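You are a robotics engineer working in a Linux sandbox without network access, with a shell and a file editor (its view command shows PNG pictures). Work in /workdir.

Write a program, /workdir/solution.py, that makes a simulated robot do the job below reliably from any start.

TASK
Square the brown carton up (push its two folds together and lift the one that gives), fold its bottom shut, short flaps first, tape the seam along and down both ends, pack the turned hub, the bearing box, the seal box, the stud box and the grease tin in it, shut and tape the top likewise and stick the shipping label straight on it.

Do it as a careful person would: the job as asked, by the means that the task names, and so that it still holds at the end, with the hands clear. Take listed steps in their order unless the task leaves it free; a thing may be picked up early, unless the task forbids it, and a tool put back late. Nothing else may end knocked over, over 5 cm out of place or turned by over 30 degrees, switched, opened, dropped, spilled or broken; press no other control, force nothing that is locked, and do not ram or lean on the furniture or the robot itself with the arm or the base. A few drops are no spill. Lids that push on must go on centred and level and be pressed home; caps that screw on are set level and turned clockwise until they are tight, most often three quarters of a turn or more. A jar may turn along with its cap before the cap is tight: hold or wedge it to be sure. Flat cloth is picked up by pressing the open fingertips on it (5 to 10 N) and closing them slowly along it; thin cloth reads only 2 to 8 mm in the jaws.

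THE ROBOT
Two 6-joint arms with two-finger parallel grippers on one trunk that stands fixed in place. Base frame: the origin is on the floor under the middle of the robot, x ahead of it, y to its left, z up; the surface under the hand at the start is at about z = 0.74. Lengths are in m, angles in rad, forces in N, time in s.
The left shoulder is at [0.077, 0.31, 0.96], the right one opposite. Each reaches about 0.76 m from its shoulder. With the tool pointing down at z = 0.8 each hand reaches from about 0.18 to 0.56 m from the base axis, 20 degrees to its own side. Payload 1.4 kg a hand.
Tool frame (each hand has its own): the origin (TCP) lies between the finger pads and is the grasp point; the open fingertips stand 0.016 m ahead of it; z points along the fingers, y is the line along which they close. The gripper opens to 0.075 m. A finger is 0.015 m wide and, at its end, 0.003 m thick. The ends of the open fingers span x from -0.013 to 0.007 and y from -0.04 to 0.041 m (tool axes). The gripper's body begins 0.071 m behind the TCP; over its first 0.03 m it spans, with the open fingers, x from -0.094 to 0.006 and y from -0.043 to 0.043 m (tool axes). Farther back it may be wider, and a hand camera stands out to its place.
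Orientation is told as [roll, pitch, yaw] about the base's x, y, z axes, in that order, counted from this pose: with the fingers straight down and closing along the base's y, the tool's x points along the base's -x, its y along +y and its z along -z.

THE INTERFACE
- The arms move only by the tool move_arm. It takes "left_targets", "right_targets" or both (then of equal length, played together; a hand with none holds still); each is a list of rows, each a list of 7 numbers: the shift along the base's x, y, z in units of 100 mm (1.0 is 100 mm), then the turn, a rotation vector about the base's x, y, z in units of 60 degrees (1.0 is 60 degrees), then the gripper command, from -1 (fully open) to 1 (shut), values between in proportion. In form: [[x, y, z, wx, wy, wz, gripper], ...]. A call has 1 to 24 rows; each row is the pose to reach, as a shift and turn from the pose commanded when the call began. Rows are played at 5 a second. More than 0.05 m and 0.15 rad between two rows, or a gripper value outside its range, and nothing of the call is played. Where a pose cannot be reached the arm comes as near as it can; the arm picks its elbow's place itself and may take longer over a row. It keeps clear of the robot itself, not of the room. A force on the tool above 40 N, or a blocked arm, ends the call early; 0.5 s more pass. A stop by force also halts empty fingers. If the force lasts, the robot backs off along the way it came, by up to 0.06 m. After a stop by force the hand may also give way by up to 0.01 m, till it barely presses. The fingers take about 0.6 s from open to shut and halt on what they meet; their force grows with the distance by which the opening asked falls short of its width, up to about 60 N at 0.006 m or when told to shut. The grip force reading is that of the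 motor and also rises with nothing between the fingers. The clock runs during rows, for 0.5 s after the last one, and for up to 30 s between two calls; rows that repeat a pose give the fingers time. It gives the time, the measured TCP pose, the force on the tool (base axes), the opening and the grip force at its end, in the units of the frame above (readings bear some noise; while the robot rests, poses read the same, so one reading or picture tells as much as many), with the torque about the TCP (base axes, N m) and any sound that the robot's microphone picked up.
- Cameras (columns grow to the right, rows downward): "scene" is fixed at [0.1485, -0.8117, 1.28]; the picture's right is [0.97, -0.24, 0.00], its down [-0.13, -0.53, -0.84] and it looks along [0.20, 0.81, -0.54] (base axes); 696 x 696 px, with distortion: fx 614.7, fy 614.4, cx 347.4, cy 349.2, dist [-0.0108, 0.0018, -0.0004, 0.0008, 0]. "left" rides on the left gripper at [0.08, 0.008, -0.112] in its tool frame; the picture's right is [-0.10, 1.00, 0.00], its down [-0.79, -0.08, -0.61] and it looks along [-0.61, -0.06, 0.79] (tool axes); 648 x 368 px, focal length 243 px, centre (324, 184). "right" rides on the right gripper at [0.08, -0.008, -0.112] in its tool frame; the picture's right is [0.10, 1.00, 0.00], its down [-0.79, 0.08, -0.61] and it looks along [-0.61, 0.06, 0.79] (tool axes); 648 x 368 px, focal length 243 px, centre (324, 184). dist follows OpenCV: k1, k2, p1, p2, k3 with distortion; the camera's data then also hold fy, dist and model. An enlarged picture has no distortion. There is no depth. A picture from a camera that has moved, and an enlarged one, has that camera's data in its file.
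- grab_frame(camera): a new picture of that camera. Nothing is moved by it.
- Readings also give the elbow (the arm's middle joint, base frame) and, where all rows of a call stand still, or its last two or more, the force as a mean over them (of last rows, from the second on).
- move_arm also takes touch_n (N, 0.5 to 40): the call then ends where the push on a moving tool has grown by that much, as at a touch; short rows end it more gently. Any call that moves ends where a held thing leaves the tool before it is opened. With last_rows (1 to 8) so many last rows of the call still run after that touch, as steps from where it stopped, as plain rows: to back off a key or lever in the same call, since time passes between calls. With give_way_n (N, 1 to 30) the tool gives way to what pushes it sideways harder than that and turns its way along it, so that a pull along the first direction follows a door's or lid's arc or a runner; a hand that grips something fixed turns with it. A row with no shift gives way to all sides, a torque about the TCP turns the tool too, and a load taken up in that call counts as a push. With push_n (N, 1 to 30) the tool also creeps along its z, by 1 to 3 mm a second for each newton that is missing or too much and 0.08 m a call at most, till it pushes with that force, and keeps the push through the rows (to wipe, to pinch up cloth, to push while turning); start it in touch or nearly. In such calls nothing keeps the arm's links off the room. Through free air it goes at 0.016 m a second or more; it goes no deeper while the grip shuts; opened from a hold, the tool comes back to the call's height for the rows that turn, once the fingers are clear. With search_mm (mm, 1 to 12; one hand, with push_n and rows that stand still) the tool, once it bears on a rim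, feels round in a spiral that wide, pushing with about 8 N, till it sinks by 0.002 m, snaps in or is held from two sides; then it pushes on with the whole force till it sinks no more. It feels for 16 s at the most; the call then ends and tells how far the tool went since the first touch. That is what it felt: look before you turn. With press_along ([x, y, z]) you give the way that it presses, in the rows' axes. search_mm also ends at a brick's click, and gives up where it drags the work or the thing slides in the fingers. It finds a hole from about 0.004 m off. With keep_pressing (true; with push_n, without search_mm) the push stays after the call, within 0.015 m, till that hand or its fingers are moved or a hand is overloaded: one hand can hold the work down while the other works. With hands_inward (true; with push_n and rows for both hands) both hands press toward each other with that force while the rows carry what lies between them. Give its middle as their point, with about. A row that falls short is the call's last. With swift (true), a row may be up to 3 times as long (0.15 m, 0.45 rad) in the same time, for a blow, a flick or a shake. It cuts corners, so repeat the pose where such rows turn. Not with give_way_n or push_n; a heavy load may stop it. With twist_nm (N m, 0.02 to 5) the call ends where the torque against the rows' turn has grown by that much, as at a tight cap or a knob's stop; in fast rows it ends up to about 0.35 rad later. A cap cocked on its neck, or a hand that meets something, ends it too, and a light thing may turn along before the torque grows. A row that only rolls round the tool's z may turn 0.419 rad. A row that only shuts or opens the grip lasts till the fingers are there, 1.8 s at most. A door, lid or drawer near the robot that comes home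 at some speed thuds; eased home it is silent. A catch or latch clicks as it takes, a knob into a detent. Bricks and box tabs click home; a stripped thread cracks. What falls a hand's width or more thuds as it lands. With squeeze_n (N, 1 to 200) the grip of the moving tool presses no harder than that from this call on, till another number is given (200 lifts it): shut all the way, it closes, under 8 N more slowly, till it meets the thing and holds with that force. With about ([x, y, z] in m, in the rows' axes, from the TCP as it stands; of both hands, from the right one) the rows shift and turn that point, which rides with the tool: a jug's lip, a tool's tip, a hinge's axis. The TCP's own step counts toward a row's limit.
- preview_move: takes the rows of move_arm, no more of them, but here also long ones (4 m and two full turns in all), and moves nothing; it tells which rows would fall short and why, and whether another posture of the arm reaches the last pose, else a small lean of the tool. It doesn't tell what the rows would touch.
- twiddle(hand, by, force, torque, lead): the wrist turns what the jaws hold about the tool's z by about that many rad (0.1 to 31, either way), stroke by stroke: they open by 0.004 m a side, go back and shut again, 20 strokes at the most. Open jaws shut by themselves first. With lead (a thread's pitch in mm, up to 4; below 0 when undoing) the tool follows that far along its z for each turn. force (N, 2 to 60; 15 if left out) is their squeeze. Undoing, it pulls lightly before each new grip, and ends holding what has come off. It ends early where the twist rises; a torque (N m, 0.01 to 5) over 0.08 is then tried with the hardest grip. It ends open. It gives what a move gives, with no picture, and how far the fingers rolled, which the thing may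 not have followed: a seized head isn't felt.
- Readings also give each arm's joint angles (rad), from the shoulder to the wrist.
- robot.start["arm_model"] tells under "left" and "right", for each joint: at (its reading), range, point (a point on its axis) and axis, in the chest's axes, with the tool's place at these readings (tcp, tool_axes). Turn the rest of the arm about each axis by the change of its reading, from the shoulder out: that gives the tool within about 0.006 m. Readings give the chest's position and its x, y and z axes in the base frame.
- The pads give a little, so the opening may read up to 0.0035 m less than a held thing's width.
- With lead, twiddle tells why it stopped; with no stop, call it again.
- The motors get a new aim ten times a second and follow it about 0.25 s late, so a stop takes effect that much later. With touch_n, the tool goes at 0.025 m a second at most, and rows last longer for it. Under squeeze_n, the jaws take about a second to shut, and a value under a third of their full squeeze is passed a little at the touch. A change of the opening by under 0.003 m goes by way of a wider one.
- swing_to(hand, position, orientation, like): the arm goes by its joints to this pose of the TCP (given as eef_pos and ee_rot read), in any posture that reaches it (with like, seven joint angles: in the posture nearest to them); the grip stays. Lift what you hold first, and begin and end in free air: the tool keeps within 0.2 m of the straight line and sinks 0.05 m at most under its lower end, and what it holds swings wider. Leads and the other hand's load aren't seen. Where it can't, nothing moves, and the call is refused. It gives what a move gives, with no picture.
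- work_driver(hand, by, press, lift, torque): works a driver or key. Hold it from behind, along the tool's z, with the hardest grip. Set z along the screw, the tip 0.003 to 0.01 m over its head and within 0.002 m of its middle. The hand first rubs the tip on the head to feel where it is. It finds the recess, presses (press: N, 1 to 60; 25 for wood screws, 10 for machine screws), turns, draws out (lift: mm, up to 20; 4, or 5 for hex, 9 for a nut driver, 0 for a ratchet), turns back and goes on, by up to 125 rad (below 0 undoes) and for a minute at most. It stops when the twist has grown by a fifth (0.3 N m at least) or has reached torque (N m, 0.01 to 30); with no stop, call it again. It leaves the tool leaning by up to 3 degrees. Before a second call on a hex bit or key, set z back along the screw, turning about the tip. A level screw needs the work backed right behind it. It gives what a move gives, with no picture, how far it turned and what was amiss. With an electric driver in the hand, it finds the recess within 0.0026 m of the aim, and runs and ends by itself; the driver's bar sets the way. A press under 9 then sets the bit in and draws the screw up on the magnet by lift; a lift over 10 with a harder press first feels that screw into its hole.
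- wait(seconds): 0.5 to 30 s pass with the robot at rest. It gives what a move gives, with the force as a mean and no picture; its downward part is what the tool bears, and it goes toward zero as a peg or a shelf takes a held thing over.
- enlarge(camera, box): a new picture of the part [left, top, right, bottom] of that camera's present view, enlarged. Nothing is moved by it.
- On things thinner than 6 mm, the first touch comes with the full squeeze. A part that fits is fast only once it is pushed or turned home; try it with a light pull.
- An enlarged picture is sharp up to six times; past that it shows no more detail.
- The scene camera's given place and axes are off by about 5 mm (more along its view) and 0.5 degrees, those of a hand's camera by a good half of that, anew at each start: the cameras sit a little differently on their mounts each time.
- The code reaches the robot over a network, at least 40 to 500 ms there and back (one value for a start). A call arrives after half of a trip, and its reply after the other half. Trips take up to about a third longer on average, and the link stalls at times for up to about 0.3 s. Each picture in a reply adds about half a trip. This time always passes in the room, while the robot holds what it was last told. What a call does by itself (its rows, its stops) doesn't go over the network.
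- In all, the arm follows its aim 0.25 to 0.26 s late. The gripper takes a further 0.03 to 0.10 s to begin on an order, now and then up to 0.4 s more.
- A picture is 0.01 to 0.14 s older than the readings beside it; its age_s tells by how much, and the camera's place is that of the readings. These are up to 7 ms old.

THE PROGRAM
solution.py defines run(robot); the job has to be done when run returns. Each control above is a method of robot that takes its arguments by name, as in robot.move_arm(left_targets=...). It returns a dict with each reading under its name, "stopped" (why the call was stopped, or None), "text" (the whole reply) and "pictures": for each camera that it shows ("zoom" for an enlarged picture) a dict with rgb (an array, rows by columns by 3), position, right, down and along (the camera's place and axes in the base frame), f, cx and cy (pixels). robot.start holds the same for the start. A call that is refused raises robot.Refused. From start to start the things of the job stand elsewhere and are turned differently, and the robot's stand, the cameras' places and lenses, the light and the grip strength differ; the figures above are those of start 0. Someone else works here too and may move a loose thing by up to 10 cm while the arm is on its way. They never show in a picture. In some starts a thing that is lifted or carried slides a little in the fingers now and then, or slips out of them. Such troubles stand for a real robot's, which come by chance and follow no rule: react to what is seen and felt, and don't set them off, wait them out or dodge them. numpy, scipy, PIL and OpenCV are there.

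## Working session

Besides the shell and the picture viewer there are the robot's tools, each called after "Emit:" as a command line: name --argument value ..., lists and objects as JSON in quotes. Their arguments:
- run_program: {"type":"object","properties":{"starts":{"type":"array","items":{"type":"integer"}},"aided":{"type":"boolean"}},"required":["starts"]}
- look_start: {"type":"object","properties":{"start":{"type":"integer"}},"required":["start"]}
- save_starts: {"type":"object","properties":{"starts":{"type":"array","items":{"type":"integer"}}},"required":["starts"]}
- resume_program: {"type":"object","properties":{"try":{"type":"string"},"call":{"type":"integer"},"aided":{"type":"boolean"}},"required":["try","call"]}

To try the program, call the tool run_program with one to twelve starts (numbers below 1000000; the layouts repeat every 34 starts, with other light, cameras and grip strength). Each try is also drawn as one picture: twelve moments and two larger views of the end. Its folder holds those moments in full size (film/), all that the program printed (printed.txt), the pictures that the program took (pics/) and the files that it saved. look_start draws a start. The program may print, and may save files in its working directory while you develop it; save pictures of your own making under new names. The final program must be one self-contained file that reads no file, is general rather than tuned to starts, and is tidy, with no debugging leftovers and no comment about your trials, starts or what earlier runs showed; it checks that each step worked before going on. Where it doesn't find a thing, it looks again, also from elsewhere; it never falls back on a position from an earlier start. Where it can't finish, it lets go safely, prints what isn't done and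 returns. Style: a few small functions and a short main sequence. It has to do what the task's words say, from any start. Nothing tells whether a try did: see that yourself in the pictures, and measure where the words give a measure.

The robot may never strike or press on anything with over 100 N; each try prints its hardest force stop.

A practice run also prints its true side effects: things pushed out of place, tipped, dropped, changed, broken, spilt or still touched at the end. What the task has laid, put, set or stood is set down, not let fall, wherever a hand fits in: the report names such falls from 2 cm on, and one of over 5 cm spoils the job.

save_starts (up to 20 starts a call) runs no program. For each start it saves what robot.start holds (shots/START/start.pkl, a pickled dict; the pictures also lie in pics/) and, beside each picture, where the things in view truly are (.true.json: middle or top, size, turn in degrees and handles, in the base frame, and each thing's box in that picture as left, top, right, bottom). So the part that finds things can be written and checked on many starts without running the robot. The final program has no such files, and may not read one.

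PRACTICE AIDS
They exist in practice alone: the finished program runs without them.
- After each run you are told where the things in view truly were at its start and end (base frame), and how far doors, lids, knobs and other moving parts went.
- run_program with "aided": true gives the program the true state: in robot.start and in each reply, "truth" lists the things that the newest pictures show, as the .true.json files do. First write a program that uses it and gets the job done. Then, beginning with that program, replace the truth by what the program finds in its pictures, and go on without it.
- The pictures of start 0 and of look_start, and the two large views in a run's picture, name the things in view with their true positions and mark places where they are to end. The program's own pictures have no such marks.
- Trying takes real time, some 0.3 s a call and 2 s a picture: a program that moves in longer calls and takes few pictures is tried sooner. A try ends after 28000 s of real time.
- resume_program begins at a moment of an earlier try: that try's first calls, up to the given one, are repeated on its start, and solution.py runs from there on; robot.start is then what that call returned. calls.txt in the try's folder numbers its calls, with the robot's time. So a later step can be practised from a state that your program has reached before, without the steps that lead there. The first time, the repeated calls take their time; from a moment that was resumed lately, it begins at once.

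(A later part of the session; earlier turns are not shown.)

```bash
cd /workdir && cat dev/rig.py dev/dbg.py dev/truth.py
```

```text
class Stuck(Exception):
    """A step that cannot be done."""


def blend(a, b, share):
    """The aim that share of the way from aim a to aim b."""
    R = Rot.from_rotvec(share * rotvec(b.R @ a.R.T)).as_matrix() @ a.R
    return Aim(a.at + share * (b.at - a.at), R, b.grip, a.push + share * (b.push - a.push))


def after(last, aim):
    """An aim in which what was left out stays as it was."""
    return Aim(*(old if new is None else new for old, new in zip(last, aim)))


def steps_between(a, b, speed, spin):
    """How many rows it takes from one pose to another."""
    return int(np.ceil(5 * max(np.linalg.norm(b[0] - a[0]) / speed,
                               np.linalg.norm(rotvec(b[1] @ a[1].T)) / spin, 0.01)))


class Rig:
    """Both arms and the cameras."""

    def __init__(self, robot):
        self.robot = robot
        self.left, self.right = Arm('left', robot.start), Arm('right', robot.start)
        self.arms = (self.left, self.right)
        self.reply = robot.start
        self.blocks = {'table': Block(vec(0.6, 0, TABLE - 0.1), np.eye(3), vec(0.4, 1, 0.1)),
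                       'bench': Block(vec(0, 0, 0.77), np.eye(3), vec(0.165, 0.48, 0.1))}

    def note(self, reply):
        self.reply = reply
        for arm in self.arms:
            arm.read(reply)
        return reply

    def look(self, camera):
        return Camera(self.robot.grab_frame(camera=camera)['pictures'][camera])

    def zoom(self, camera, box):
        return Camera(self.robot.enlarge(camera=camera, box=[int(v) for v in box])['pictures']['zoom'])

    def play(self, aims, **options):
        """Play equally many aims for one or both arms as rows; tells why it stopped, if it did."""
        rows, last = {arm: [] for arm in aims}, {arm: arm.sent for arm in aims}
        for step in zip(*aims.values()):
            step = [arm.reachable(aim) for arm, aim in zip(aims, step)]
            sent = {arm: arm.command(aim) for arm, aim in zip(aims, step)}
            count = max(steps_between(last[arm], sent[arm], 0.245, 0.74) for arm in aims)
            for arm, aim in zip(aims, step):
                ends = [Aim(*pose, aim.grip, aim.push) for pose in (last[arm], sent[arm])]
                rows[arm] += [(blend(*ends, (k + 1) / count), aim) for k in range(count)]
            last = sent
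        for first in range(0, len(rows[arm]), 24):
            targets = {arm.name + '_targets': [
                [*((row.at - arm.sent[0]) * 10).tolist(), *(rotvec(row.R @ arm.sent[1].T) / np.radians(60)).tolist(),
                 row.grip] for row, _ in part[first:first + 24]] for arm, part in rows.items()}
            reply = self.note(self.robot.move_arm(**targets, **options))
            trouble = reply['stopped']
            for arm, part in rows.items():
                row, arm.aim = part[first:first + 24][-1]
                arm.sent = row[:2]
                self.trace(arm, reply)  # DEV
                short = any(key.startswith(arm.name + ' hand') and 'reach' in key for key in reply)
                if reply['stopped'] or short:
                    arm.reset(row.grip)
                    if not reply['stopped']:
                        arm.sent = arm.command(arm.aim)
                    trouble = trouble or 'out of reach'
            if trouble:
                return trouble
        return None

    def follow(self, paths, speed=0.2, spin=0.7, hold=0, **options):
        """Move arms together in straight lines through equally many aims each."""
        aims = {arm: [arm.aim] for arm in paths}
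        for step in zip(*paths.values()):
            legs = {arm: (aims[arm][-1], after(aims[arm][-1], to)) for arm, to in zip(paths, step)}
            count = max(steps_between(arm.command(a), arm.command(b), speed, spin) for arm, (a, b) in legs.items())
            for arm, (a, b) in legs.items():
                aims[arm] += [blend(a, b, (k + 1) / count) for k in range(count)]
        return self.play({arm: part[1:] + part[-1:] * hold for arm, part in aims.items()}, **options)

    def others(self, but=()):
        return [block for name, block in self.blocks.items() if name not in but]

    def ease(self, arm, aim, blocks):
        """How freely an arm stands at an aim: the room of its joints (rad) or of its body (dm), whichever is less."""
        q, room = arm.solve(*arm.tool(aim))
        return room if room < 0 else min(room, 10 * gap(arm.balls(q, aim.grip)[:-2], blocks))

    def easiest(self, ways, enough=0.2):
        """Of several ways (name, arm, aims, blocks for each aim), the first easy enough or else the easiest."""
        best, found = -np.inf, None
        for name, arm, aims, blocks in ways:
            least = enough
            for aim, near in zip(aims, blocks):
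                least = min(least, self.ease(arm, aim, near))
                if least <= best:
                    break
            if least > best:
                best, found = least, name
            if best >= enough:
                break
        return found, best

    def partner(self, arm, margin=0.0):
        """Blocks that fill the other arm."""
        other = self.arms[arm is self.left]
        points = other.chain(other.q)[2]
        balls = np.vstack([np.c_[np.linspace(points[1], points[2], 4)[:3], np.full(3, 0.04)],
                           other.balls(other.q, SHUT)[:len(other.held) + 17:2]])
        return [Block(ball[:3], np.eye(3), np.full(3, ball[3] + margin)) for ball in balls]

    def route(self, arm, goal, margin):
        """Joint angles that lead an arm round the known things and the other arm to a goal."""
        blocks = self.others() + self.partner(arm, margin)
        ends = (arm.aim, goal)
        vias = [arm.reachable(aim._replace(at=aim.at + up * Z - back * aim.R[:, 2]))
                for aim in ends for up, back in ((0.05, 0), (0.11, 0), (0.18, 0), (0.02, 0.06), (0.1, 0.08))]
        vias += [Aim(arm.shoulder + (x, y, 0.08), facing(np.degrees(np.arctan2(y, x)), 35))
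                 for x, y in ((0.36, 0), (0.3, -0.2), (0.3, 0.2))]
        nodes = np.array([np.clip(arm.solve(*arm.tool(aim))[0], *(arm.limits + vec(0.02, -0.02)).T)
                          for aim in (*ends, *vias)])
        room = lambda q: gap(arm.balls(q, goal.grip), blocks)
        need = np.minimum([room(q) - 0.003 for q in nodes[:2]], 0.025)
        cost = np.linalg.norm((nodes[:, None] - nodes) * (2, 2, 2, 1, 1, 0.5), axis=2) + 0.2
        tried = set()
        while True:
            before = shortest_path(cost, indices=1, return_predecessors=True)[1]
            way = [0]
            while way[-1] != 1:
                way.append(before[way[-1]])
            fresh = [leg for leg in zip(way, way[1:]) if leg not in tried]
            if not fresh:
                return nodes[way]
            for i, j in fresh:
                tried |= {(i, j), (j, i)}
                steps = np.linspace(nodes[i], nodes[j], int(cost[i, j] / 0.1) + 2)
                wanted = np.min([need[k] + 0.06 * np.linalg.norm(steps - nodes[k], axis=1) for k in (0, 1)], axis=0)
                lack = (np.minimum(wanted, 0.025) - [room(q) for q in steps]).max()
                cost[i, j] = cost[j, i] = cost[i, j] + 2000 * max(lack, 0)

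    def travel(self, goals):
        """Move arms through free air, one after the other and by their joints, which keeps the way within reach."""
        goals = {arm: arm.reachable(after(arm.aim, goal)) for arm, goal in goals.items()}
        crowded = lambda arm: -gap(arm.balls(arm.solve(*arm.tool(goals[arm]))[0], SHUT), self.partner(arm))
        for arm in sorted(goals, key=crowded):
            goal = goals[arm]
            for margin in (0.01, 0.04, 0.07):
                way = self.route(arm, goal, margin)
                poses = [arm.chain(q)[:2] for a, b in zip(way, way[1:])
                         for q in np.linspace(a, b, int(np.abs((b - a) * (1.4, 1.4, 1.4, 1, 1, 1)).max() / 0.13) + 2)[1:]]
                arm.trim = np.zeros(6)
                trouble = self.play({arm: [Aim(p + R @ arm.tip, R, goal.grip) for p, R in poses[:-1]] + [goal]})
                if not trouble or np.linalg.norm(arm.at - goal.at) < 0.02:
                    arm.aim = goal
                    break
            else:
                raise Stuck(f'the {arm.name} arm finds no way ({trouble})')

    def go(self, arm, at=None, R=None, grip=None, push=np.zeros(3), **options):
        return self.follow({arm: [Aim(at, R, grip, push)]}, **options)

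    def shift(self, arm, by, **options):
        return self.go(arm, arm.aim.at + by, **options)

    def steer(self, arm, *ways):
        """Allow, in the next moves, for how far an arm has strayed along directions in which nothing holds it."""
        arm.trim = arm.trim + 0.7 * np.r_[sum(((arm.aim.at - arm.at) @ way) * way for way in ways), np.zeros(3)]

    def settle(self, *arms, within=0.0015, tries=3):
        """Take out sag and friction, so that arms in free air stand where they were sent."""
        for _ in range(tries):
            off = {arm: np.r_[arm.tool(arm.aim)[0] - arm.p, rotvec(arm.aim.R @ arm.R.T)] for arm in arms}
            off = {arm: error for arm, error in off.items()
                   if np.linalg.norm(error[:3]) > within or np.linalg.norm(error[3:]) > 0.025}
            if not off:
                return
            for arm, error in off.items():
                arm.trim = arm.trim + 0.8 * error
            self.play({arm: [arm.aim] for arm in off})




# ---- development only ----
import os, time, json, pickle
np.set_printoptions(precision=3, suppress=True, linewidth=200)
VERBOSE = True
_log = open('trace.txt', 'a')
def log(*a):
    print(*a, file=_log, flush=True)
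def _trace(self, arm, reply):
    extra = [k + ':' + str(reply[k])[:80] for k in reply if not k.startswith(('left_', 'right_', 'chest')) and k not in ('truth', 'pictures', 'text', 'time', 'stopped') and 'joints allow' not in k and 'stop' not in k]
    f = lambda v, k=1: ','.join('%d' % round(x * k) for x in v)
    log(arm.name[0].upper(), 't%.0f' % reply['time'], 'at', f(arm.at, 1000), 'e', f(arm.at - arm.aim.at, 1000),
        'd', f(np.degrees(rotvec(arm.R @ arm.aim.R.T))), 'F', f(arm.force), 'w%.1f' % (1000 * arm.width), 'c%d/%d' % (1000 * np.linalg.norm(arm.sent[0] - arm.p), np.degrees(np.linalg.norm(rotvec(arm.sent[1] @ arm.R.T)))), reply['stopped'] or '', *extra)
Rig.trace = _trace
def things(rig, *cams):
    out = {}
    for c in cams or ('scene',):
        r = rig.robot.grab_frame(camera=c)
        for t in r.get('truth', []):
            out[t['name'].replace('brown carton ', '')] = t
    return out
def last_pic():
    import glob
    return os.path.basename(max(glob.glob('pics/*.png') or ['-']))[:3]
def state(rig, tag='', *cams):
    t = things(rig, *cams)
    c = t.get('brown carton', {})
    log('##', last_pic(), tag, 'front', c.get('centre'), 'yaw', c.get('yaw'), 'tilt', c.get('tilt'), ' '.join('%s=%s' % (''.join(w[0] for w in k.split()), v['now']) for k, v in sorted(t.items()) if 'now' in v))
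    return t
def zoom_at(rig, name, cam, p, size):
    uv = cam.project(p); r = size / 2 * cam.K[0, 0] / np.linalg.norm(p - cam.at)
    h, w = cam.rgb.shape[:2]; rx = r * w / h
    x0 = int(np.clip(uv[0] - rx, 0, max(0, w - 2 * rx))); y0 = int(np.clip(uv[1] - r, 0, max(0, h - 2 * r)))
    return rig.zoom(name, [x0, y0, min(w, x0 + 2 * rx), min(h, y0 + 2 * r)])
def start_no():
    return int(os.getcwd().rsplit('start', 1)[1].split('_')[0])
def view(rig, tag, p, size=0.4, cam='scene'):
    t = state(rig, tag, cam)
    c = Camera(rig.robot.start['pictures']['scene']) if cam == 'scene' else rig.look(cam)
    zoom_at(rig, cam, c, p, size)
    return t
def resumed(robot):
    s=robot.start
    if 'arm_model' not in s or 'scene' not in s.get('pictures',{}):
        s0=pickle.load(open('/workdir/shots/%d/start.pkl'%(start_no()%34),'rb')) if os.path.exists('/workdir/shots') else None
        log('keys',list(s))
        if 'left_eef_pos' not in s: s.update({k:v for k,v in robot.wait(seconds=0.5).items() if k!='pictures'})
        if 'arm_model' not in s: s['arm_model']=s0['arm_model']
        s['pictures']=robot.grab_frame(camera='scene')['pictures']
    return Rig(robot)
def spy(rig,arm,eye,target,roll=0):
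    v=target-eye; Rm=facing(heading(v),90-np.degrees(np.arctan2(-v[2],np.hypot(v[0],v[1])))-25,roll)
    rig.travel({arm:Aim(eye-Rm@vec(.08,0,-.112)+Rm@arm.tip,Rm,OPEN)})


# ---- aided stand-ins for the eyes (development only) ----
EDGES=[.216,.21,.33,.296,.288,.316,.32,.296,.308,.224,.288,.288,.28,.236,.22,.308,.22,.32,.30,.224,.32,.24,.316,.264,.316,.32,.268,.26,.32,.316,.32,.296,.288,.264]
def wrap(d,about,period): return (d-about+period/2)%period-period/2+about
def seen(rig,name):
    for c in ('scene','left','right'):
        t=things(rig,c)
        if name in t: return t
    return {}
def survey(rig):
    rig.edge=EDGES[start_no()%34]
    rig.blocks['table']=Block(vec(rig.edge+.4,0,TABLE-.1),np.eye(3),vec(.4,1,.1))
    rig.blocks['card']=Block(vec(rig.edge+.43,-.2,TABLE+.15),np.eye(3),vec(.1,.3,.15))
    t={}
    for c in ('scene','left','right'):
        t.update({v['name']:v for v in json.load(open('/workdir/shots/%d/pics/000_%s.true.json'%(start_no()%34,c)))['things']})
    if rig.robot.start['time']>1: t.update(things(rig,'scene'))
    l=t['shipping label']; rig.label=Spot(l['centre'],wrap(l['yaw']+90,0,180))
    rig.blocks['feeder']=rig.label.block((.15,.12,.078),.025)
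    rig.goods={}
    for k in GOODS:
        if k in t: note_good(rig,k,Spot(t[k]['centre'],t[k]['yaw']))
def note_good(rig,k,spot):
    rig.goods[k]=spot; rig.blocks[k]=spot.block(GOODS[k])
def see_good(rig,arm,k):
    t=things(rig,arm.name)
    if k not in t: t=seen(rig,k)
    log('good',k,t.get(k))
    if k in t: note_good(rig,k,Spot(t[k]['centre'],t[k]['yaw']))
    return rig.goods[k]
def see_gun(rig):
    t=things(rig,'right').get('red tape gun'); log('gun',t)
    return t and Spot(t['centre'],t['yaw'])
def see_box(rig,state_,guess,tag=''):
    t=seen(rig,'brown carton'); c=t['brown carton']
    log('##',last_pic(),tag or state_,'front',c.get('centre'),'yaw',c.get('yaw'),'tilt',c.get('tilt'),' '.join('%s=%s'%(''.join(w[0] for w in k.split()),v['now']) for k,v in sorted(t.items()) if 'now' in v))
    s=Spot(c['centre'],wrap(c['yaw'],guess.heading,180))
    th=[v['now'] if 'back' not in k else 180-v['now'] for k,v in t.items() if k.endswith('wall')]; sn,co=sincos(th[0] if th else 90)
    rig.now={k:v['now'] for k,v in t.items() if 'now' in v}; rig.wall=th[0] if th else 90
    if state_=='lying': s=Spot(s(-.0735*co),s.heading)
    if state_=='down': s=Spot(s(-.0735*co,.0735*sn),s.heading)
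    if state_=='up':
        sg=np.sign((guess.at-s.at)@s.n); s=Spot(s(0,.0735*sg),s.heading)
    log('   box',s.at[:2],s.heading,'off',((s.at-guess.at)@guess.R*1000)[:2].round(),round(s.heading-guess.heading))
    rig.box=s; rig.blocks['carton']=carton_block(s,state_)
    return s
def shot(rig,tag,p,size=.45):
    log('shot',last_pic(),tag); zoom_at(rig,'scene',Camera(rig.robot.start['pictures']['scene']),p,size)
def flaps(rig,tag): state(rig,tag)
```

```bash
cd /workdir && cat dev/box.py dev/tape.py dev/e.py dev/e_cal.py
```

```text
GOODS = {'turned hub': (0.052, 0.052, 0.03), 'bearing box': (0.052, 0.052, 0.02), 'seal box': (0.052, 0.052, 0.022),
         'stud box': (0.07, 0.042, 0.028), 'grease tin': (0.05, 0.05, 0.026)}
LONG, WIDE, HIGH, FLAP = 0.21, 0.15, 0.091, 0.075
MIDDLE = {'lying': 0.075, 'down': 0.1205, 'up': 0.0495}


def carton_block(spot, stance):
    if stance == 'flat':
        return spot.block((0.36, 0.242, 0.014), 0.075)
    if stance == 'lying':
        return spot.block((LONG + 0.02, 0.242, WIDE))
    return spot.block((LONG + 0.01, WIDE + 0.01, MIDDLE[stance] + 0.1205))


def park(rig, *arms):
    rig.travel({arm: Aim(arm.shoulder + (0.3, 0.2 * arm.shoulder[1], 0.06), facing(0, 20), OPEN) for arm in arms})


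def drag_flat(rig, flat, goal):
    """Slide the flat carton under two fingertips."""
    L, R = rig.arms
    holds = {L: (-0.06, facing(-50, 35)), R: (0.17, facing(15, 25))}
    pull = lambda u: 2.5 * unit(goal(u) - flat(u))
    aims = lambda spot, z, press=0, drag=0: {
        arm: Aim(spot(u, 0, z), faced, SHUT, drag * pull(u) - press * Z) for arm, (u, faced) in holds.items()}
    both = lambda steps, **how: rig.follow({arm: [step[arm] for step in steps] for arm in holds}, **how)
    rig.travel(aims(flat, 0.06))
    both([aims(flat, 0.03)])
    rig.settle(L, R)
    both([aims(flat, 0.013), aims(flat, 0.013, 6)], speed=0.06, hold=1)
    both([aims(flat.toward(goal, s), 0.013, 6, 1) for s in np.linspace(0, 1, 6)], speed=0.07, hold=1)
    both([aims(goal, 0.013, 6), aims(goal, 0.016), aims(goal, 0.07)], speed=0.1)


def swing_open(rig, flat, wall):
    """Pin the lower flap with the left hand; the right pushes the right fold in and lifts it.

    Of a flat carton only a narrow lip can be pinned, so it is opened a little. Once it gapes, it is opened fully."""
    L, R = rig.arms
    gaping, a, n = wall > 6, flat.a, flat.n
    lip, hinge = flat(0.018, -0.132), flat(0.105, -0.03)
    arc = lambda angle, r: hinge + r * (sincos(angle)[0] * Z + sincos(angle)[1] * a)
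    R.work_with(FINGERTIP - 0.02 * Y)
    fold = arc(max(wall - 25, 0), 0.175)
    hooks = [Aim(fold, facing(flat.heading + 175, lean, -90), jaws(0.04)) for lean in (38, 33, 28, 23)]
    pins = [Aim(lip, facing(flat.heading + 90 - off, lean, -90), SHUT)
            for lean in ((38, 34, 30, 26) if gaping else (28, 24, 20)) for off in ((15, 25, 35) if gaping else (0, 15, 25))]
    hook, ease = rig.easiest(((aim, R, [aim], [rig.others(('table', 'carton'))]) for aim in hooks), 0.15)
    pin, ease2 = rig.easiest(((aim, L, [aim._replace(at=lip + 0.03 * Z)], [rig.others(('table', 'carton'))]) for aim in pins), 0.05)
    log('hook', np.degrees(np.arccos(-hook.R[2, 2])).round(), round(ease, 2), 'pin', np.degrees(np.arccos(-pin.R[2, 2])).round(), heading(pin.R[:, 2]).round(), round(ease2, 2))  # DEV
    rig.travel({L: pin._replace(at=lip + 0.06 * Z), R: hook._replace(at=fold + 0.07 * Z)})
    rig.follow({L: [Aim(lip + 0.02 * Z)], R: [Aim(fold + 0.02 * Z)]}, speed=0.1)
    rig.settle(L, R)
    if gaping:
        lip[2], hinge[2] = rig.floors
        rig.follow({L: [Aim(lip + 0.012 * Z), Aim(lip + 0.028 * n + 0.01 * Z)], R: [Aim(arc(max(wall - 25, 2), 0.175))] * 2}, speed=0.05)
        rig.settle(L, within=0.002)
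        hold = lip + 0.03 * n + 0.002 * Z
        rig.go(L, hold, push=-14 * Z, speed=0.03, spin=0.15, hold=1)
    else:
        rig.follow({L: [Aim(lip, push=-2 * Z)], R: [Aim(fold, push=-2 * Z)]}, speed=0.03, hold=1)
        lip[2], hinge[2] = rig.floors = L.at[2], R.at[2]
        rig.follow({L: [Aim(lip + 0.02 * Z), Aim(lip + 0.005 * Z)], R: [Aim(arc(0, 0.175) + 0.025 * Z)] * 2}, speed=0.04)
        rig.settle(L, within=0.001)
        hold = lip + 0.032 * n + 0.002 * Z
        rig.follow({L: [Aim(lip + 0.02 * n + 0.005 * Z), Aim(lip + 0.032 * n, push=n - 3 * Z), Aim(hold, push=n - 13 * Z)]},
                   speed=0.03, spin=0.15, hold=1)
    log('lip height', 1000 * (L.at[2] - lip[2]))  # DEV
    flat = see_box(rig, 'flat', flat)
    a, hinge = flat.a, flat(0.105, -0.03, hinge[2] - TABLE)
    inward = unit((L.at - arc(0, 0.15)) * (1, 1, 0))
    if gaping:
        steps = [(max(wall - 25, 2), 0.165, 0)] + [(angle, 0.139, 2) for angle in np.arange(max(wall - 10, 4), 66, 5)]
        steps += [(angle, 0.135, 3) for angle in range(70, 141, 10)]
        rig.follow({L: [Aim(hold, push=-14 * Z - 0.7 * push * inward) for _, _, push in steps],
                    R: [Aim(arc(angle, r), push=push * inward) for angle, r, push in steps]}, speed=0.06, hold=1)
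        flaps(rig, 'max'); shot(rig, 'max', flat(0, 0, .05))  # DEV
        rig.robot.wait(seconds=5)
        back = [arc(angle, 0.135) for angle in range(130, 69, -10)] + [arc(60, 0.15), arc(60, 0.17), arc(60, 0.2)]
    else:
        rig.follow({R: [Aim(arc(0, 0.17) + 0.02 * Z), Aim(arc(0, 0.17), push=-Z),
                        Aim(arc(0, 0.143), push=3 * inward - Z)]}, speed=0.04, hold=1)
        hinge = R.at - 0.148 * a
        rig.follow({R: [Aim(arc(angle, 0.145), push=2.5 * inward) for angle in range(5, 31, 5)]}, speed=0.03, hold=5)
        see_box(rig, 'flat', flat)  # DEV
        back = [arc(15, 0.148), arc(8, 0.165), arc(15, 0.18)]
    rig.follow({R: [Aim(at) for at in back], L: [Aim(hold, push=-13 * Z)] * len(back)}, speed=0.08)
    rig.follow({L: [Aim(L.at + 0.006 * Z - 0.003 * n), Aim(lip + 0.02 * Z), Aim(lip + 0.06 * Z)]}, speed=0.08)
    R.work_with(FINGERTIP)
    return see_box(rig, 'flat', flat)


def square(rig, flat):
    for _ in range(5):
        flat = swing_open(rig, flat, rig.wall)
        if rig.wall > 62:
            return see_box(rig, 'lying', flat)
    raise Stuck('the carton does not open')


def carry(rig, box, stance, goal, ending, roll=0, lift=0.025, force=4.5):
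    """Clamp the end walls, lift the carton, roll it about its length and set it down at the goal.

    The left hand's two fingertips turn the carton; the right hand's tip is the pivot."""
    L, R = rig.arms
    best_spin = roll / 2 if abs(roll) > 90 else roll

    def place(share):
        done = np.clip(1.5 * share - 0.25, 0, 1)
        sine, cosine = sincos(abs(roll) * done)
        lowest = MIDDLE[stance] * cosine + MIDDLE[ending] * sine
        return box.toward(goal, done), roll * done, lowest + lift * min(1, 6 * share, 6 - 6 * share)

    def aim(arm, style, share, away=0.0, press=0.0):
        spot, turned, z = place(share)
        if arm is L:
            faced = turn(spot.a, style[1] - turned) @ facing(spot.heading, style[0])
            return Aim(spot(-LONG / 2 - away, 0, z), faced, jaws(0.06), press * spot.a)
        return Aim(spot(LONG / 2 + away, 0, z), facing(*style), SHUT, -press * spot.a)

    shares = np.linspace(0, 1, 19)
    marks = [(0, 0.035), (1, 0.035)] + [(share, 0) for share in np.linspace(0, 1, 7)]
    near = [rig.others('carton') + [Block(place(s)[0](0, 0, place(s)[2]), place(s)[0].R, vec(0.098, 0.14, 0.14))]
            for s, _ in marks]
    middle = (box.heading + goal.heading) / 2 + 180
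    styles = {L: [(lean, spin) for spin in sorted(range(-120, 121, 10), key=lambda v: abs(v - best_spin)) for lean in (65, 75, 55, 88)],
              R: [(middle - off, lean, spin) for off in (0, 15, 30, 45, 60) for lean in (60, 50, 70)
                  for spin in (0, -45, 45, -90, 90)]}
    style = {}
    for arm in rig.arms:
        style[arm], ease = rig.easiest(((s, arm, [aim(arm, s, *m) for m in marks], near) for s in styles[arm]))
        log('carry', arm.name, style[arm], '%.2f' % ease)  # DEV
    both = lambda steps, **how: rig.follow({arm: [aim(arm, style[arm], *s) for s in steps] for arm in rig.arms}, **how)
    rig.travel({arm: aim(arm, style[arm], 0, 0.035) for arm in rig.arms})
    both([(0, 0.02)])
    rig.settle(L, R)
    both([(0, 0.002), (0, 0, force)], speed=0.04, hold=1)
    shot(rig, 'clamp', box(0, 0, .1))  # DEV
    both([(share, 0, force) for share in shares[1:len(shares) // 2]], speed=0.1, spin=0.5)
    shot(rig, 'mid', box(0, 0, .1))  # DEV
    both([(share, 0, force) for share in shares[len(shares) // 2:]], speed=0.1, spin=0.5, hold=1)
    shot(rig, 'down', goal(0, 0, .1))  # DEV
    both([(1, 0.002), (1, 0.035)], speed=0.05)
    return see_box(rig, ending, goal)


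def flap_tip(hinge, out, angle, lever):
    """A point on a flap that is folded inward by an angle."""
    sine, cosine = sincos(angle)
    return hinge + lever * (cosine * Z - sine * out)


def flap_push(out, angle, stiffness):
    """The force that a flap takes at this angle, near its edge."""
    sine, cosine = sincos(angle)
    return -stiffness * (angle >= 0) * min(2.5 + 0.058 * angle, 7) * (cosine * out + sine * Z)


def fold_short(rig, box, stance, upto=140):
    """Fold both short flaps at once, so that the pushes cancel, and too far, as they spring back."""
    L, R = rig.arms
    rim = box(0, 0.008, MIDDLE[stance] + HIGH / 2)

    def aim(arm, style, angle, stiffness=0.85, lever=0.06):
        out = -box.a if arm is L else box.a
        faced = facing(heading(-out) + style[0], np.interp(angle, (0, 70), (style[1], 30)), style[2])
        return Aim(flap_tip(rim + 0.107 * out, out, angle, lever), faced, SHUT, flap_push(out, angle, stiffness))

    near = rig.others('carton') + [box.block((LONG - 0.01, WIDE - 0.01, rim[2] - TABLE - 0.05))]
    style = {}
    for arm, offs in ((L, (0, 10)), (R, (0, -10, -20, -30, -40))):
        styles = [(off, lean, roll) for off in offs for lean in (55, 45, 35) for roll in (0, -20, 20)]
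        style[arm], ease = rig.easiest(((s, arm, [aim(arm, s, angle) for angle in (-25, 30, 70, upto)], [near] * 4)
                                        for s in styles), 0.06)
        log('fold', arm.name, style[arm], '%.2f' % ease)  # DEV
    both = lambda steps, **how: rig.follow({arm: [aim(arm, style[arm], *s) for s in steps] for arm in rig.arms}, **how)
    rig.travel({arm: aim(arm, style[arm], -15, 0, 0.11) for arm in rig.arms})
    both([(-25,)], speed=0.12)
    rig.settle(L, R)
    both([(angle,) for angle in (0, 15, 30, 45, *np.linspace(60, upto, 5))], speed=0.06, spin=0.3, hold=1)
    rig.robot.wait(seconds=6)
    flaps(rig, 'max')  # DEV
    both([(angle, 0) for angle in np.linspace(upto - 20, 30, 4)] + [(15, 0, 0.1)], speed=0.1)
    return see_box(rig, stance, box)


def fold_long(rig, box, stance):
    """Crease the far flap while the right hand backs the carton, then the near one while the left holds it down."""
    L, R = rig.arms
    n, outs = box.n, {L: box.n, R: -box.n}
    hinges = {arm: box(0, 0, MIDDLE[stance] + HIGH / 2 + 0.003) + 0.08 * out for arm, out in outs.items()}

    def aim(arm, style, angle, lever=0.06):
        out = outs[arm]
        aside = np.interp(angle, (50, 90), (0, 0.025)) * np.cross(Z, out)
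        faced = facing(heading(-out) + style[0], np.interp(angle, (0, 70), (style[1], 42)), style[2])
        return Aim(flap_tip(hinges[arm], out, angle, lever) + aside, faced, SHUT)

    near = rig.others('carton') + [box.block((LONG - 0.01, WIDE - 0.01, MIDDLE[stance]))]
    style = {}
    for arm, offs in ((L, (45, 55, 65)), (R, (45, 55, 65, 35))):
        styles = [(off, lean, roll) for off in offs for lean in (55, 45, 65) for roll in (0, -20, 20)]
        style[arm], ease = rig.easiest(((s, arm, [aim(arm, s, angle) for angle in (-25, 30, 90)], [near] * 3)
                                        for s in styles), 0.06)
        log('fold', arm.name, style[arm], '%.2f' % ease)  # DEV

    def fold(worker, helper, hold, give):
        out, angle, force, start = outs[worker], 0.0, 5.5, hinges[worker] - (helper.at @ n) * n
        for _ in range(9):
            sine, cosine = sincos(angle)
            hinge = lambda: start + (helper.at @ n) * n - give * (0.3 + 0.7 * cosine) * out
            hinges[worker] = hinge()
            rig.follow({worker: [aim(worker, style[worker], min(angle + 22, 90), 0.064)._replace(
                                     push=-force * (cosine * out + sine * Z))],
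                        helper: [hold._replace(push=hold.push + force * cosine * out)]}, speed=0.06, hold=1)
            reach = worker.at - hinge()
            before, angle = angle, max(np.degrees(np.arctan2(-reach @ out, reach[2])), 0)
            flaps(rig, '%.0f %.0f r%.3f' % (angle, force, np.hypot(reach @ out, reach[2])))  # DEV
            if angle > 80:
                return
            force = min(force + (2 if angle < before + 10 else 0.5), 12)
        raise Stuck('a long flap does not fold')

    backing = lambda *pose: aim(R, (20, 55, 0), *pose)._replace(R=facing(box.heading + 110, 55))
    rig.travel({L: aim(L, style[L], -15, 0.11), R: backing(-50, 0.05)})
    rig.follow({L: [aim(L, style[L], -25)], R: [backing(-45, 0.035)]}, speed=0.12)
    rig.settle(L, R)
    rig.follow({L: [aim(L, style[L], 0)._replace(push=-2 * n)], R: [backing(0, 0.025)._replace(push=2 * n)]}, speed=0.05, hold=1)
    hinges[L] = hinges[L] + ((R.at - R.aim.at) @ n) * n
    fold(L, R, Aim(R.aim.at), 0.014)
    hinges[R] = hinges[L] - 0.16 * n
    pin = aim(L, style[L], 90, 0.057)._replace(push=-14 * Z)
    rig.follow({L: [pin] * 2, R: [backing(-40, 0.045), aim(R, style[R], -15)]}, speed=0.08)
    fold(R, L, pin, 0.006)
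    rig.robot.wait(seconds=4)
    shot(rig, 'folded', box(0, 0, .15), .35)  # DEV
    rig.follow({arm: [aim(arm, style[arm], *pose) for pose in ((75,), (50,), (20, 0.1))] for arm in rig.arms}, speed=0.1)
    return see_box(rig, stance, box)
GUN_HEIGHT = 0.028
GUN_BALLS = np.array([(0.037 + 0.03 * c, 0.0085 + 0.03 * s, 0, 0.03) for s, c in map(sincos, range(0, 360, 45))]
                     + [(0.1415, -0.0505, z, 0.014) for z in (-0.014, 0.014)] + [(0.115, -0.025, 0, 0.027)]
                     + [(u, -0.017, 0, 0.018) for u in (-0.138, -0.11, -0.08, -0.05)])
ROLLER, GUN_MASS = vec(0.1415, -0.0505, 0), vec(0.03, 0, 0)
PLAIN = (vec(-0.045, -0.017, 0), facing(0, 30))
REVERSED = (vec(-0.057, -0.017, 0), facing(0, 15, 180))


def note_gun(rig, gun):
    rig.blocks['roll'] = gun.block((0.17, 0.125, 0.06), 0.068)
    rig.blocks['handle'] = gun.block((0.14, 0.024, 0.046), -0.085, -0.017)


def grasp_aim(gun, grasp, up=0.0, grip=OPEN):
    return Aim(gun(*grasp[0][:2], GUN_HEIGHT + up), gun.R @ grasp[1], grip)


def holding(arm, grasp):
    local = lambda p: (p - grasp[0]) @ grasp[1]
    arm.work_with(local(ROLLER), (4.2, local(GUN_MASS)), np.c_[local(GUN_BALLS[:, :3]), GUN_BALLS[:, 3]])


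def take_gun(rig, gun, grasp):
    """Grip the lying gun by its handle and lift it; from then on the right arm's aims place the roller."""
    R = rig.right
    R.work_with(np.zeros(3))
    rig.travel({R: grasp_aim(gun, grasp, 0.08)})
    rig.settle(R)
    gun = see_gun(rig) or gun
    rig.follow({R: [grasp_aim(gun, grasp, 0.03), grasp_aim(gun, grasp)]}, speed=0.1)
    rig.settle(R)
    rig.go(R, grip=SHUT, hold=3)
    holding(R, grasp)
    del rig.blocks['roll'], rig.blocks['handle']
    rig.shift(R, 0.07 * Z, speed=0.1)
    see_gun(rig)  # DEV
    return gun


def lay_gun(rig, gun, grasp):
    """Set the gun down flat and let go."""
    R = rig.right
    lying = lambda up: Aim(gun(*ROLLER[:2], GUN_HEIGHT + up), gun.R @ grasp[1])
    rig.travel({R: lying(0.07)})
    rig.follow({R: [lying(0.015)]}, speed=0.1)
    rig.settle(R)
    rig.follow({R: [lying(0.0)]}, speed=0.05)
    R.work_with(np.zeros(3))
    rig.go(R, speed=0.05, spin=0.2)
    rig.go(R, grip=OPEN, hold=2)
    rig.shift(R, 0.08 * Z)
    R.work_with(FINGERTIP)
    gun = see_gun(rig) or gun
    note_gun(rig, gun)
    return gun


def turn_gun(rig, gun):
    """Lay the gun so that the right hand can take it with its camera toward the head."""
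    R = rig.right
    gun = take_gun(rig, gun, PLAIN)
    rests = [Spot(gun.at + (dx, dy, 0), yaw) for dx, dy in ((0, 0), (-0.03, -0.03), (-0.06, 0), (-0.06, -0.06), (-0.09, -0.03))
             for yaw in (50, 60, 40, 70) if gun.at[0] + dx > rig.edge + 0.09]
    R.work_with(np.zeros(3))
    things = rig.others('table')
    free = lambda rest: gap(np.c_[rest(0, 0, GUN_HEIGHT) + GUN_BALLS[:, :3] @ rest.R.T, GUN_BALLS[:, 3]], things)
    ease = lambda rest: min(0.15, 5 * free(rest), *(rig.ease(R, grasp_aim(rest, grasp, up), things)
                                                  for grasp in (PLAIN, REVERSED) for up in (0, 0.08)))
    rest = max(rests, key=ease)
    log('gun rest', rest.at, rest.heading, ease(rest))  # DEV
    holding(R, PLAIN)
    return lay_gun(rig, rest, PLAIN)


def taping(box, height, u, z, dip, push=np.zeros(3)):
    """The aim for the roller at u along the seam and z over the top, the gun's head dipped by so many degrees."""
    return Aim(box(u, 0, height + z), box.R @ turn(Y, dip) @ turn(X, 90) @ REVERSED[1], SHUT, push)


def steadying(box, height, up=0.0, press=0.0):
    """The aim for the left hand on the far long flap, out of the gun's way."""
    return Aim(box(0.0, 0.056, height + up), facing(box.heading - 42, 66), SHUT, -press * Z)


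def tape(rig, box, stance):
    """Hold the long flaps down and run the roller up one end, along the seam and down the other end."""
    L, R = rig.arms
    height, end = MIDDLE[stance] + HIGH / 2 + 0.004, LONG / 2
    roller = lambda *pose: taping(box, height, *pose)
    astride = lambda up, width, press=0, back=0: Aim(
        box(-0.075 - back, 0, height + up), facing(box.heading, 40), jaws(width), -press * Z)

    def run(*aims):
        rig.follow({R: aims}, speed=0.05, spin=0.4, hold=1)
        rig.steer(R, box.n)

    rig.travel({L: astride(0.085, 0.075), R: roller(end + 0.06, -0.035, 90)})
    rig.settle(L)
    rig.follow({L: [astride(0.05, 0.075), astride(0.035, 0.068, 5), astride(0.026, 0.056, 9)]}, speed=0.06)
    rig.follow({L: [astride(0.014, 0.046, 13)]}, speed=0.06)
    rig.follow({L: [astride(0.002, 0.038, 16)]}, speed=0.06, hold=1)
    shot(rig, 'astride', box(0, 0, height), .35)  # DEV
    box = see_box(rig, stance, box)
    if min(rig.now.get('front bottom flap', 90), rig.now.get('back bottom flap', 90)) < 80: raise Stuck('flaps')  # DEV
    a = box.a
    rig.follow({R: [roller(end + 0.024, -0.047, 90)]}, speed=0.06)
    rig.settle(R, within=0.003)
    run(roller(end + 0.012, -0.047, 90, -4 * a))
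    shot(rig, 'start wall', box(end, 0, height), .2)  # DEV
    corner = lambda angle, dip, press: roller(end + 0.012 * sincos(angle)[1], 0.012 * sincos(angle)[0], dip,
                                              -press * (sincos(angle)[1] * a + sincos(angle)[0] * Z))
    run(roller(end + 0.012, -0.005, 90, -4 * a + Z))
    shot(rig, 'corner', box(end, 0, height), .2)  # DEV
    run(corner(0, 90, 3), corner(45, 88, 3), corner(90, 86, 3), roller(0.07, 0.012, 85, -5 * Z))
    run(roller(0.0, 0.012, 83, -5 * Z))
    flaps(rig, 'half'); shot(rig, 'half', box(0, 0, height), .35)  # DEV
    rig.follow({L: [astride(0.005, 0.038), astride(0.035, 0.038, 0, 0.01), Aim(box(-0.1, 0.09, height + 0.05), steadying(box, height).R),
                    Aim(box(-0.03, 0.12, height + 0.05), grip=SHUT)]}, speed=0.12)
    run(roller(-0.04, 0.012, 65, -5 * Z))
    run(roller(-0.07, 0.012, 45, -5 * Z))
    rig.follow({L: [steadying(box, height, 0.025)]}, speed=0.12)
    rig.settle(L, within=0.003)
    rig.follow({L: [steadying(box, height, 0, 10)]}, speed=0.05)
    flaps(rig, 'steady'); shot(rig, 'steady', box(0, 0, height), .35)  # DEV
    run(roller(-end + 0.012, 0.012, 32, -4 * Z), roller(-end, 0.012, 32, -2.5 * Z))
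    run(roller(-end - 0.012, 0.008, 32, 0.5 * (a - Z)), roller(-end - 0.017, -0.006, 32))
    shot(rig, 'over', box(-end, 0, height), .25)  # DEV
    run(roller(-end - 0.012, -0.008, 32, 3.5 * a))
    run(roller(-end - 0.012, -0.05, 32, 3.5 * a))
    flaps(rig, 'finish'); shot(rig, 'finish', box(-end, 0, height), .25)  # DEV
    for pose in ((-end - 0.016, -0.05, 50), (-end - 0.03, -0.05, 65), (-end - 0.05, -0.03, 70), (-end - 0.07, 0.0, 70), (-end - 0.07, 0.04, 70)):
        rig.follow({R: [roller(*pose)]}, speed=0.06)
    rig.follow({L: [steadying(box, height, 0.004), steadying(box, height, 0.05)]}, speed=0.1)
    return see_box(rig, stance, box)


def find_gun(rig):
    R=rig.right
    rig.travel({R:Aim(vec(rig.edge+.08,rig.box.at[1]-.38,.93),facing(-25,10),OPEN)})
    gun=see_gun(rig); note_gun(rig,gun); return gun
def run(robot):
    fresh=robot.start['time']<1
    rig=resumed(robot); L,R=rig.arms; survey(rig); k=start_no()//34
    S1=Spot((max(rig.edge+.13,.41),-.17),-85); S=Spot((max(rig.edge+.12,.40),-.2),-50)
    if fresh:
        flat=see_box(rig,'flat',Spot((.4,-.2),-90))
        gun=find_gun(rig)
        goal=Spot((max(rig.edge+.145,.41),flat.at[1]),-90)
        drag_flat(rig,flat,goal); flat=see_box(rig,'flat',goal)
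        box=square(rig,flat)
        box=carry(rig,box,'lying',S1,'down',90)
        for _ in range(2):
            if abs(rig.wall-90)<7 and abs(box.heading-S1.heading)<12: break
            box=carry(rig,box,'down',S1,'down',0,.012)
        box=fold_short(rig,box,'down')
        if min(rig.now.get('left bottom flap',90),rig.now.get('right bottom flap',90))<75: return
        box=carry(rig,box,'down',S,'down',0,.012)
    else:
        box=see_box(rig,'down',S); gun=Spot((.461,-.586),40)
        holding(R,REVERSED); R.reset(SHUT)
    if fresh:
        box=fold_long(rig,box,'down')
        if min(rig.now.get('front bottom flap',90),rig.now.get('back bottom flap',90))<35: return
        park(rig,L)
        gun=turn_gun(rig,gun); take_gun(rig,gun,REVERSED)
    box=tape(rig,box,'down')
    park(rig,L); lay_gun(rig,gun,REVERSED)
    shot(rig,'end',S(0,0,.1)); spy(rig,L,box(-.3,.05,.3),box(-.1,0,.15)); rig.look('left')


def run(robot):
    rig=Rig(robot); L,R=rig.arms; survey(rig); rng=np.random.default_rng(start_no()); out=[]
    for arm in (L,R):
        park(rig,*rig.arms) if arm is L else rig.travel({L:Aim(vec(.3,.5,1.05),facing(20,20),OPEN)})
        if arm is L: rig.travel({R:Aim(vec(.25,-.6,1.05),facing(-40,20),OPEN)})
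        n=0
        while n<22:
            p=vec(rng.uniform(.3,.55),rng.uniform(-.25,.3) if arm is L else rng.uniform(-.45,.05),rng.uniform(.84,1.0))
            h=heading(p-arm.shoulder)+rng.uniform(-45,45); f=facing(h,rng.uniform(0,55),rng.choice([0,0,0,-45,45,-90,90]))
            aim=Aim(p,f,OPEN)
            if rig.ease(arm,aim,rig.others())<.2: continue
            cam=p+f@vec(.08,0,-.128); d=f@vec(-.45,0,.9)
            if d[2]>-.45: continue
            hit=cam+d*(.74-cam[2])/d[2]
            if np.linalg.norm(hit[:2]-(rig.edge+.15,-.0))>.27: continue
            rig.travel({arm:aim}); r=robot.grab_frame(camera=arm.name); pic=r['pictures'][arm.name]
            out.append((arm.name,arm.q.copy(),arm.p,arm.R,arm.force,rig.reply[arm.name+'_moment'],pic,r['truth'],arm.solve(*arm.sent)[0])); n+=1
    pickle.dump((out,robot.start),open('cal.pkl','wb'))
```

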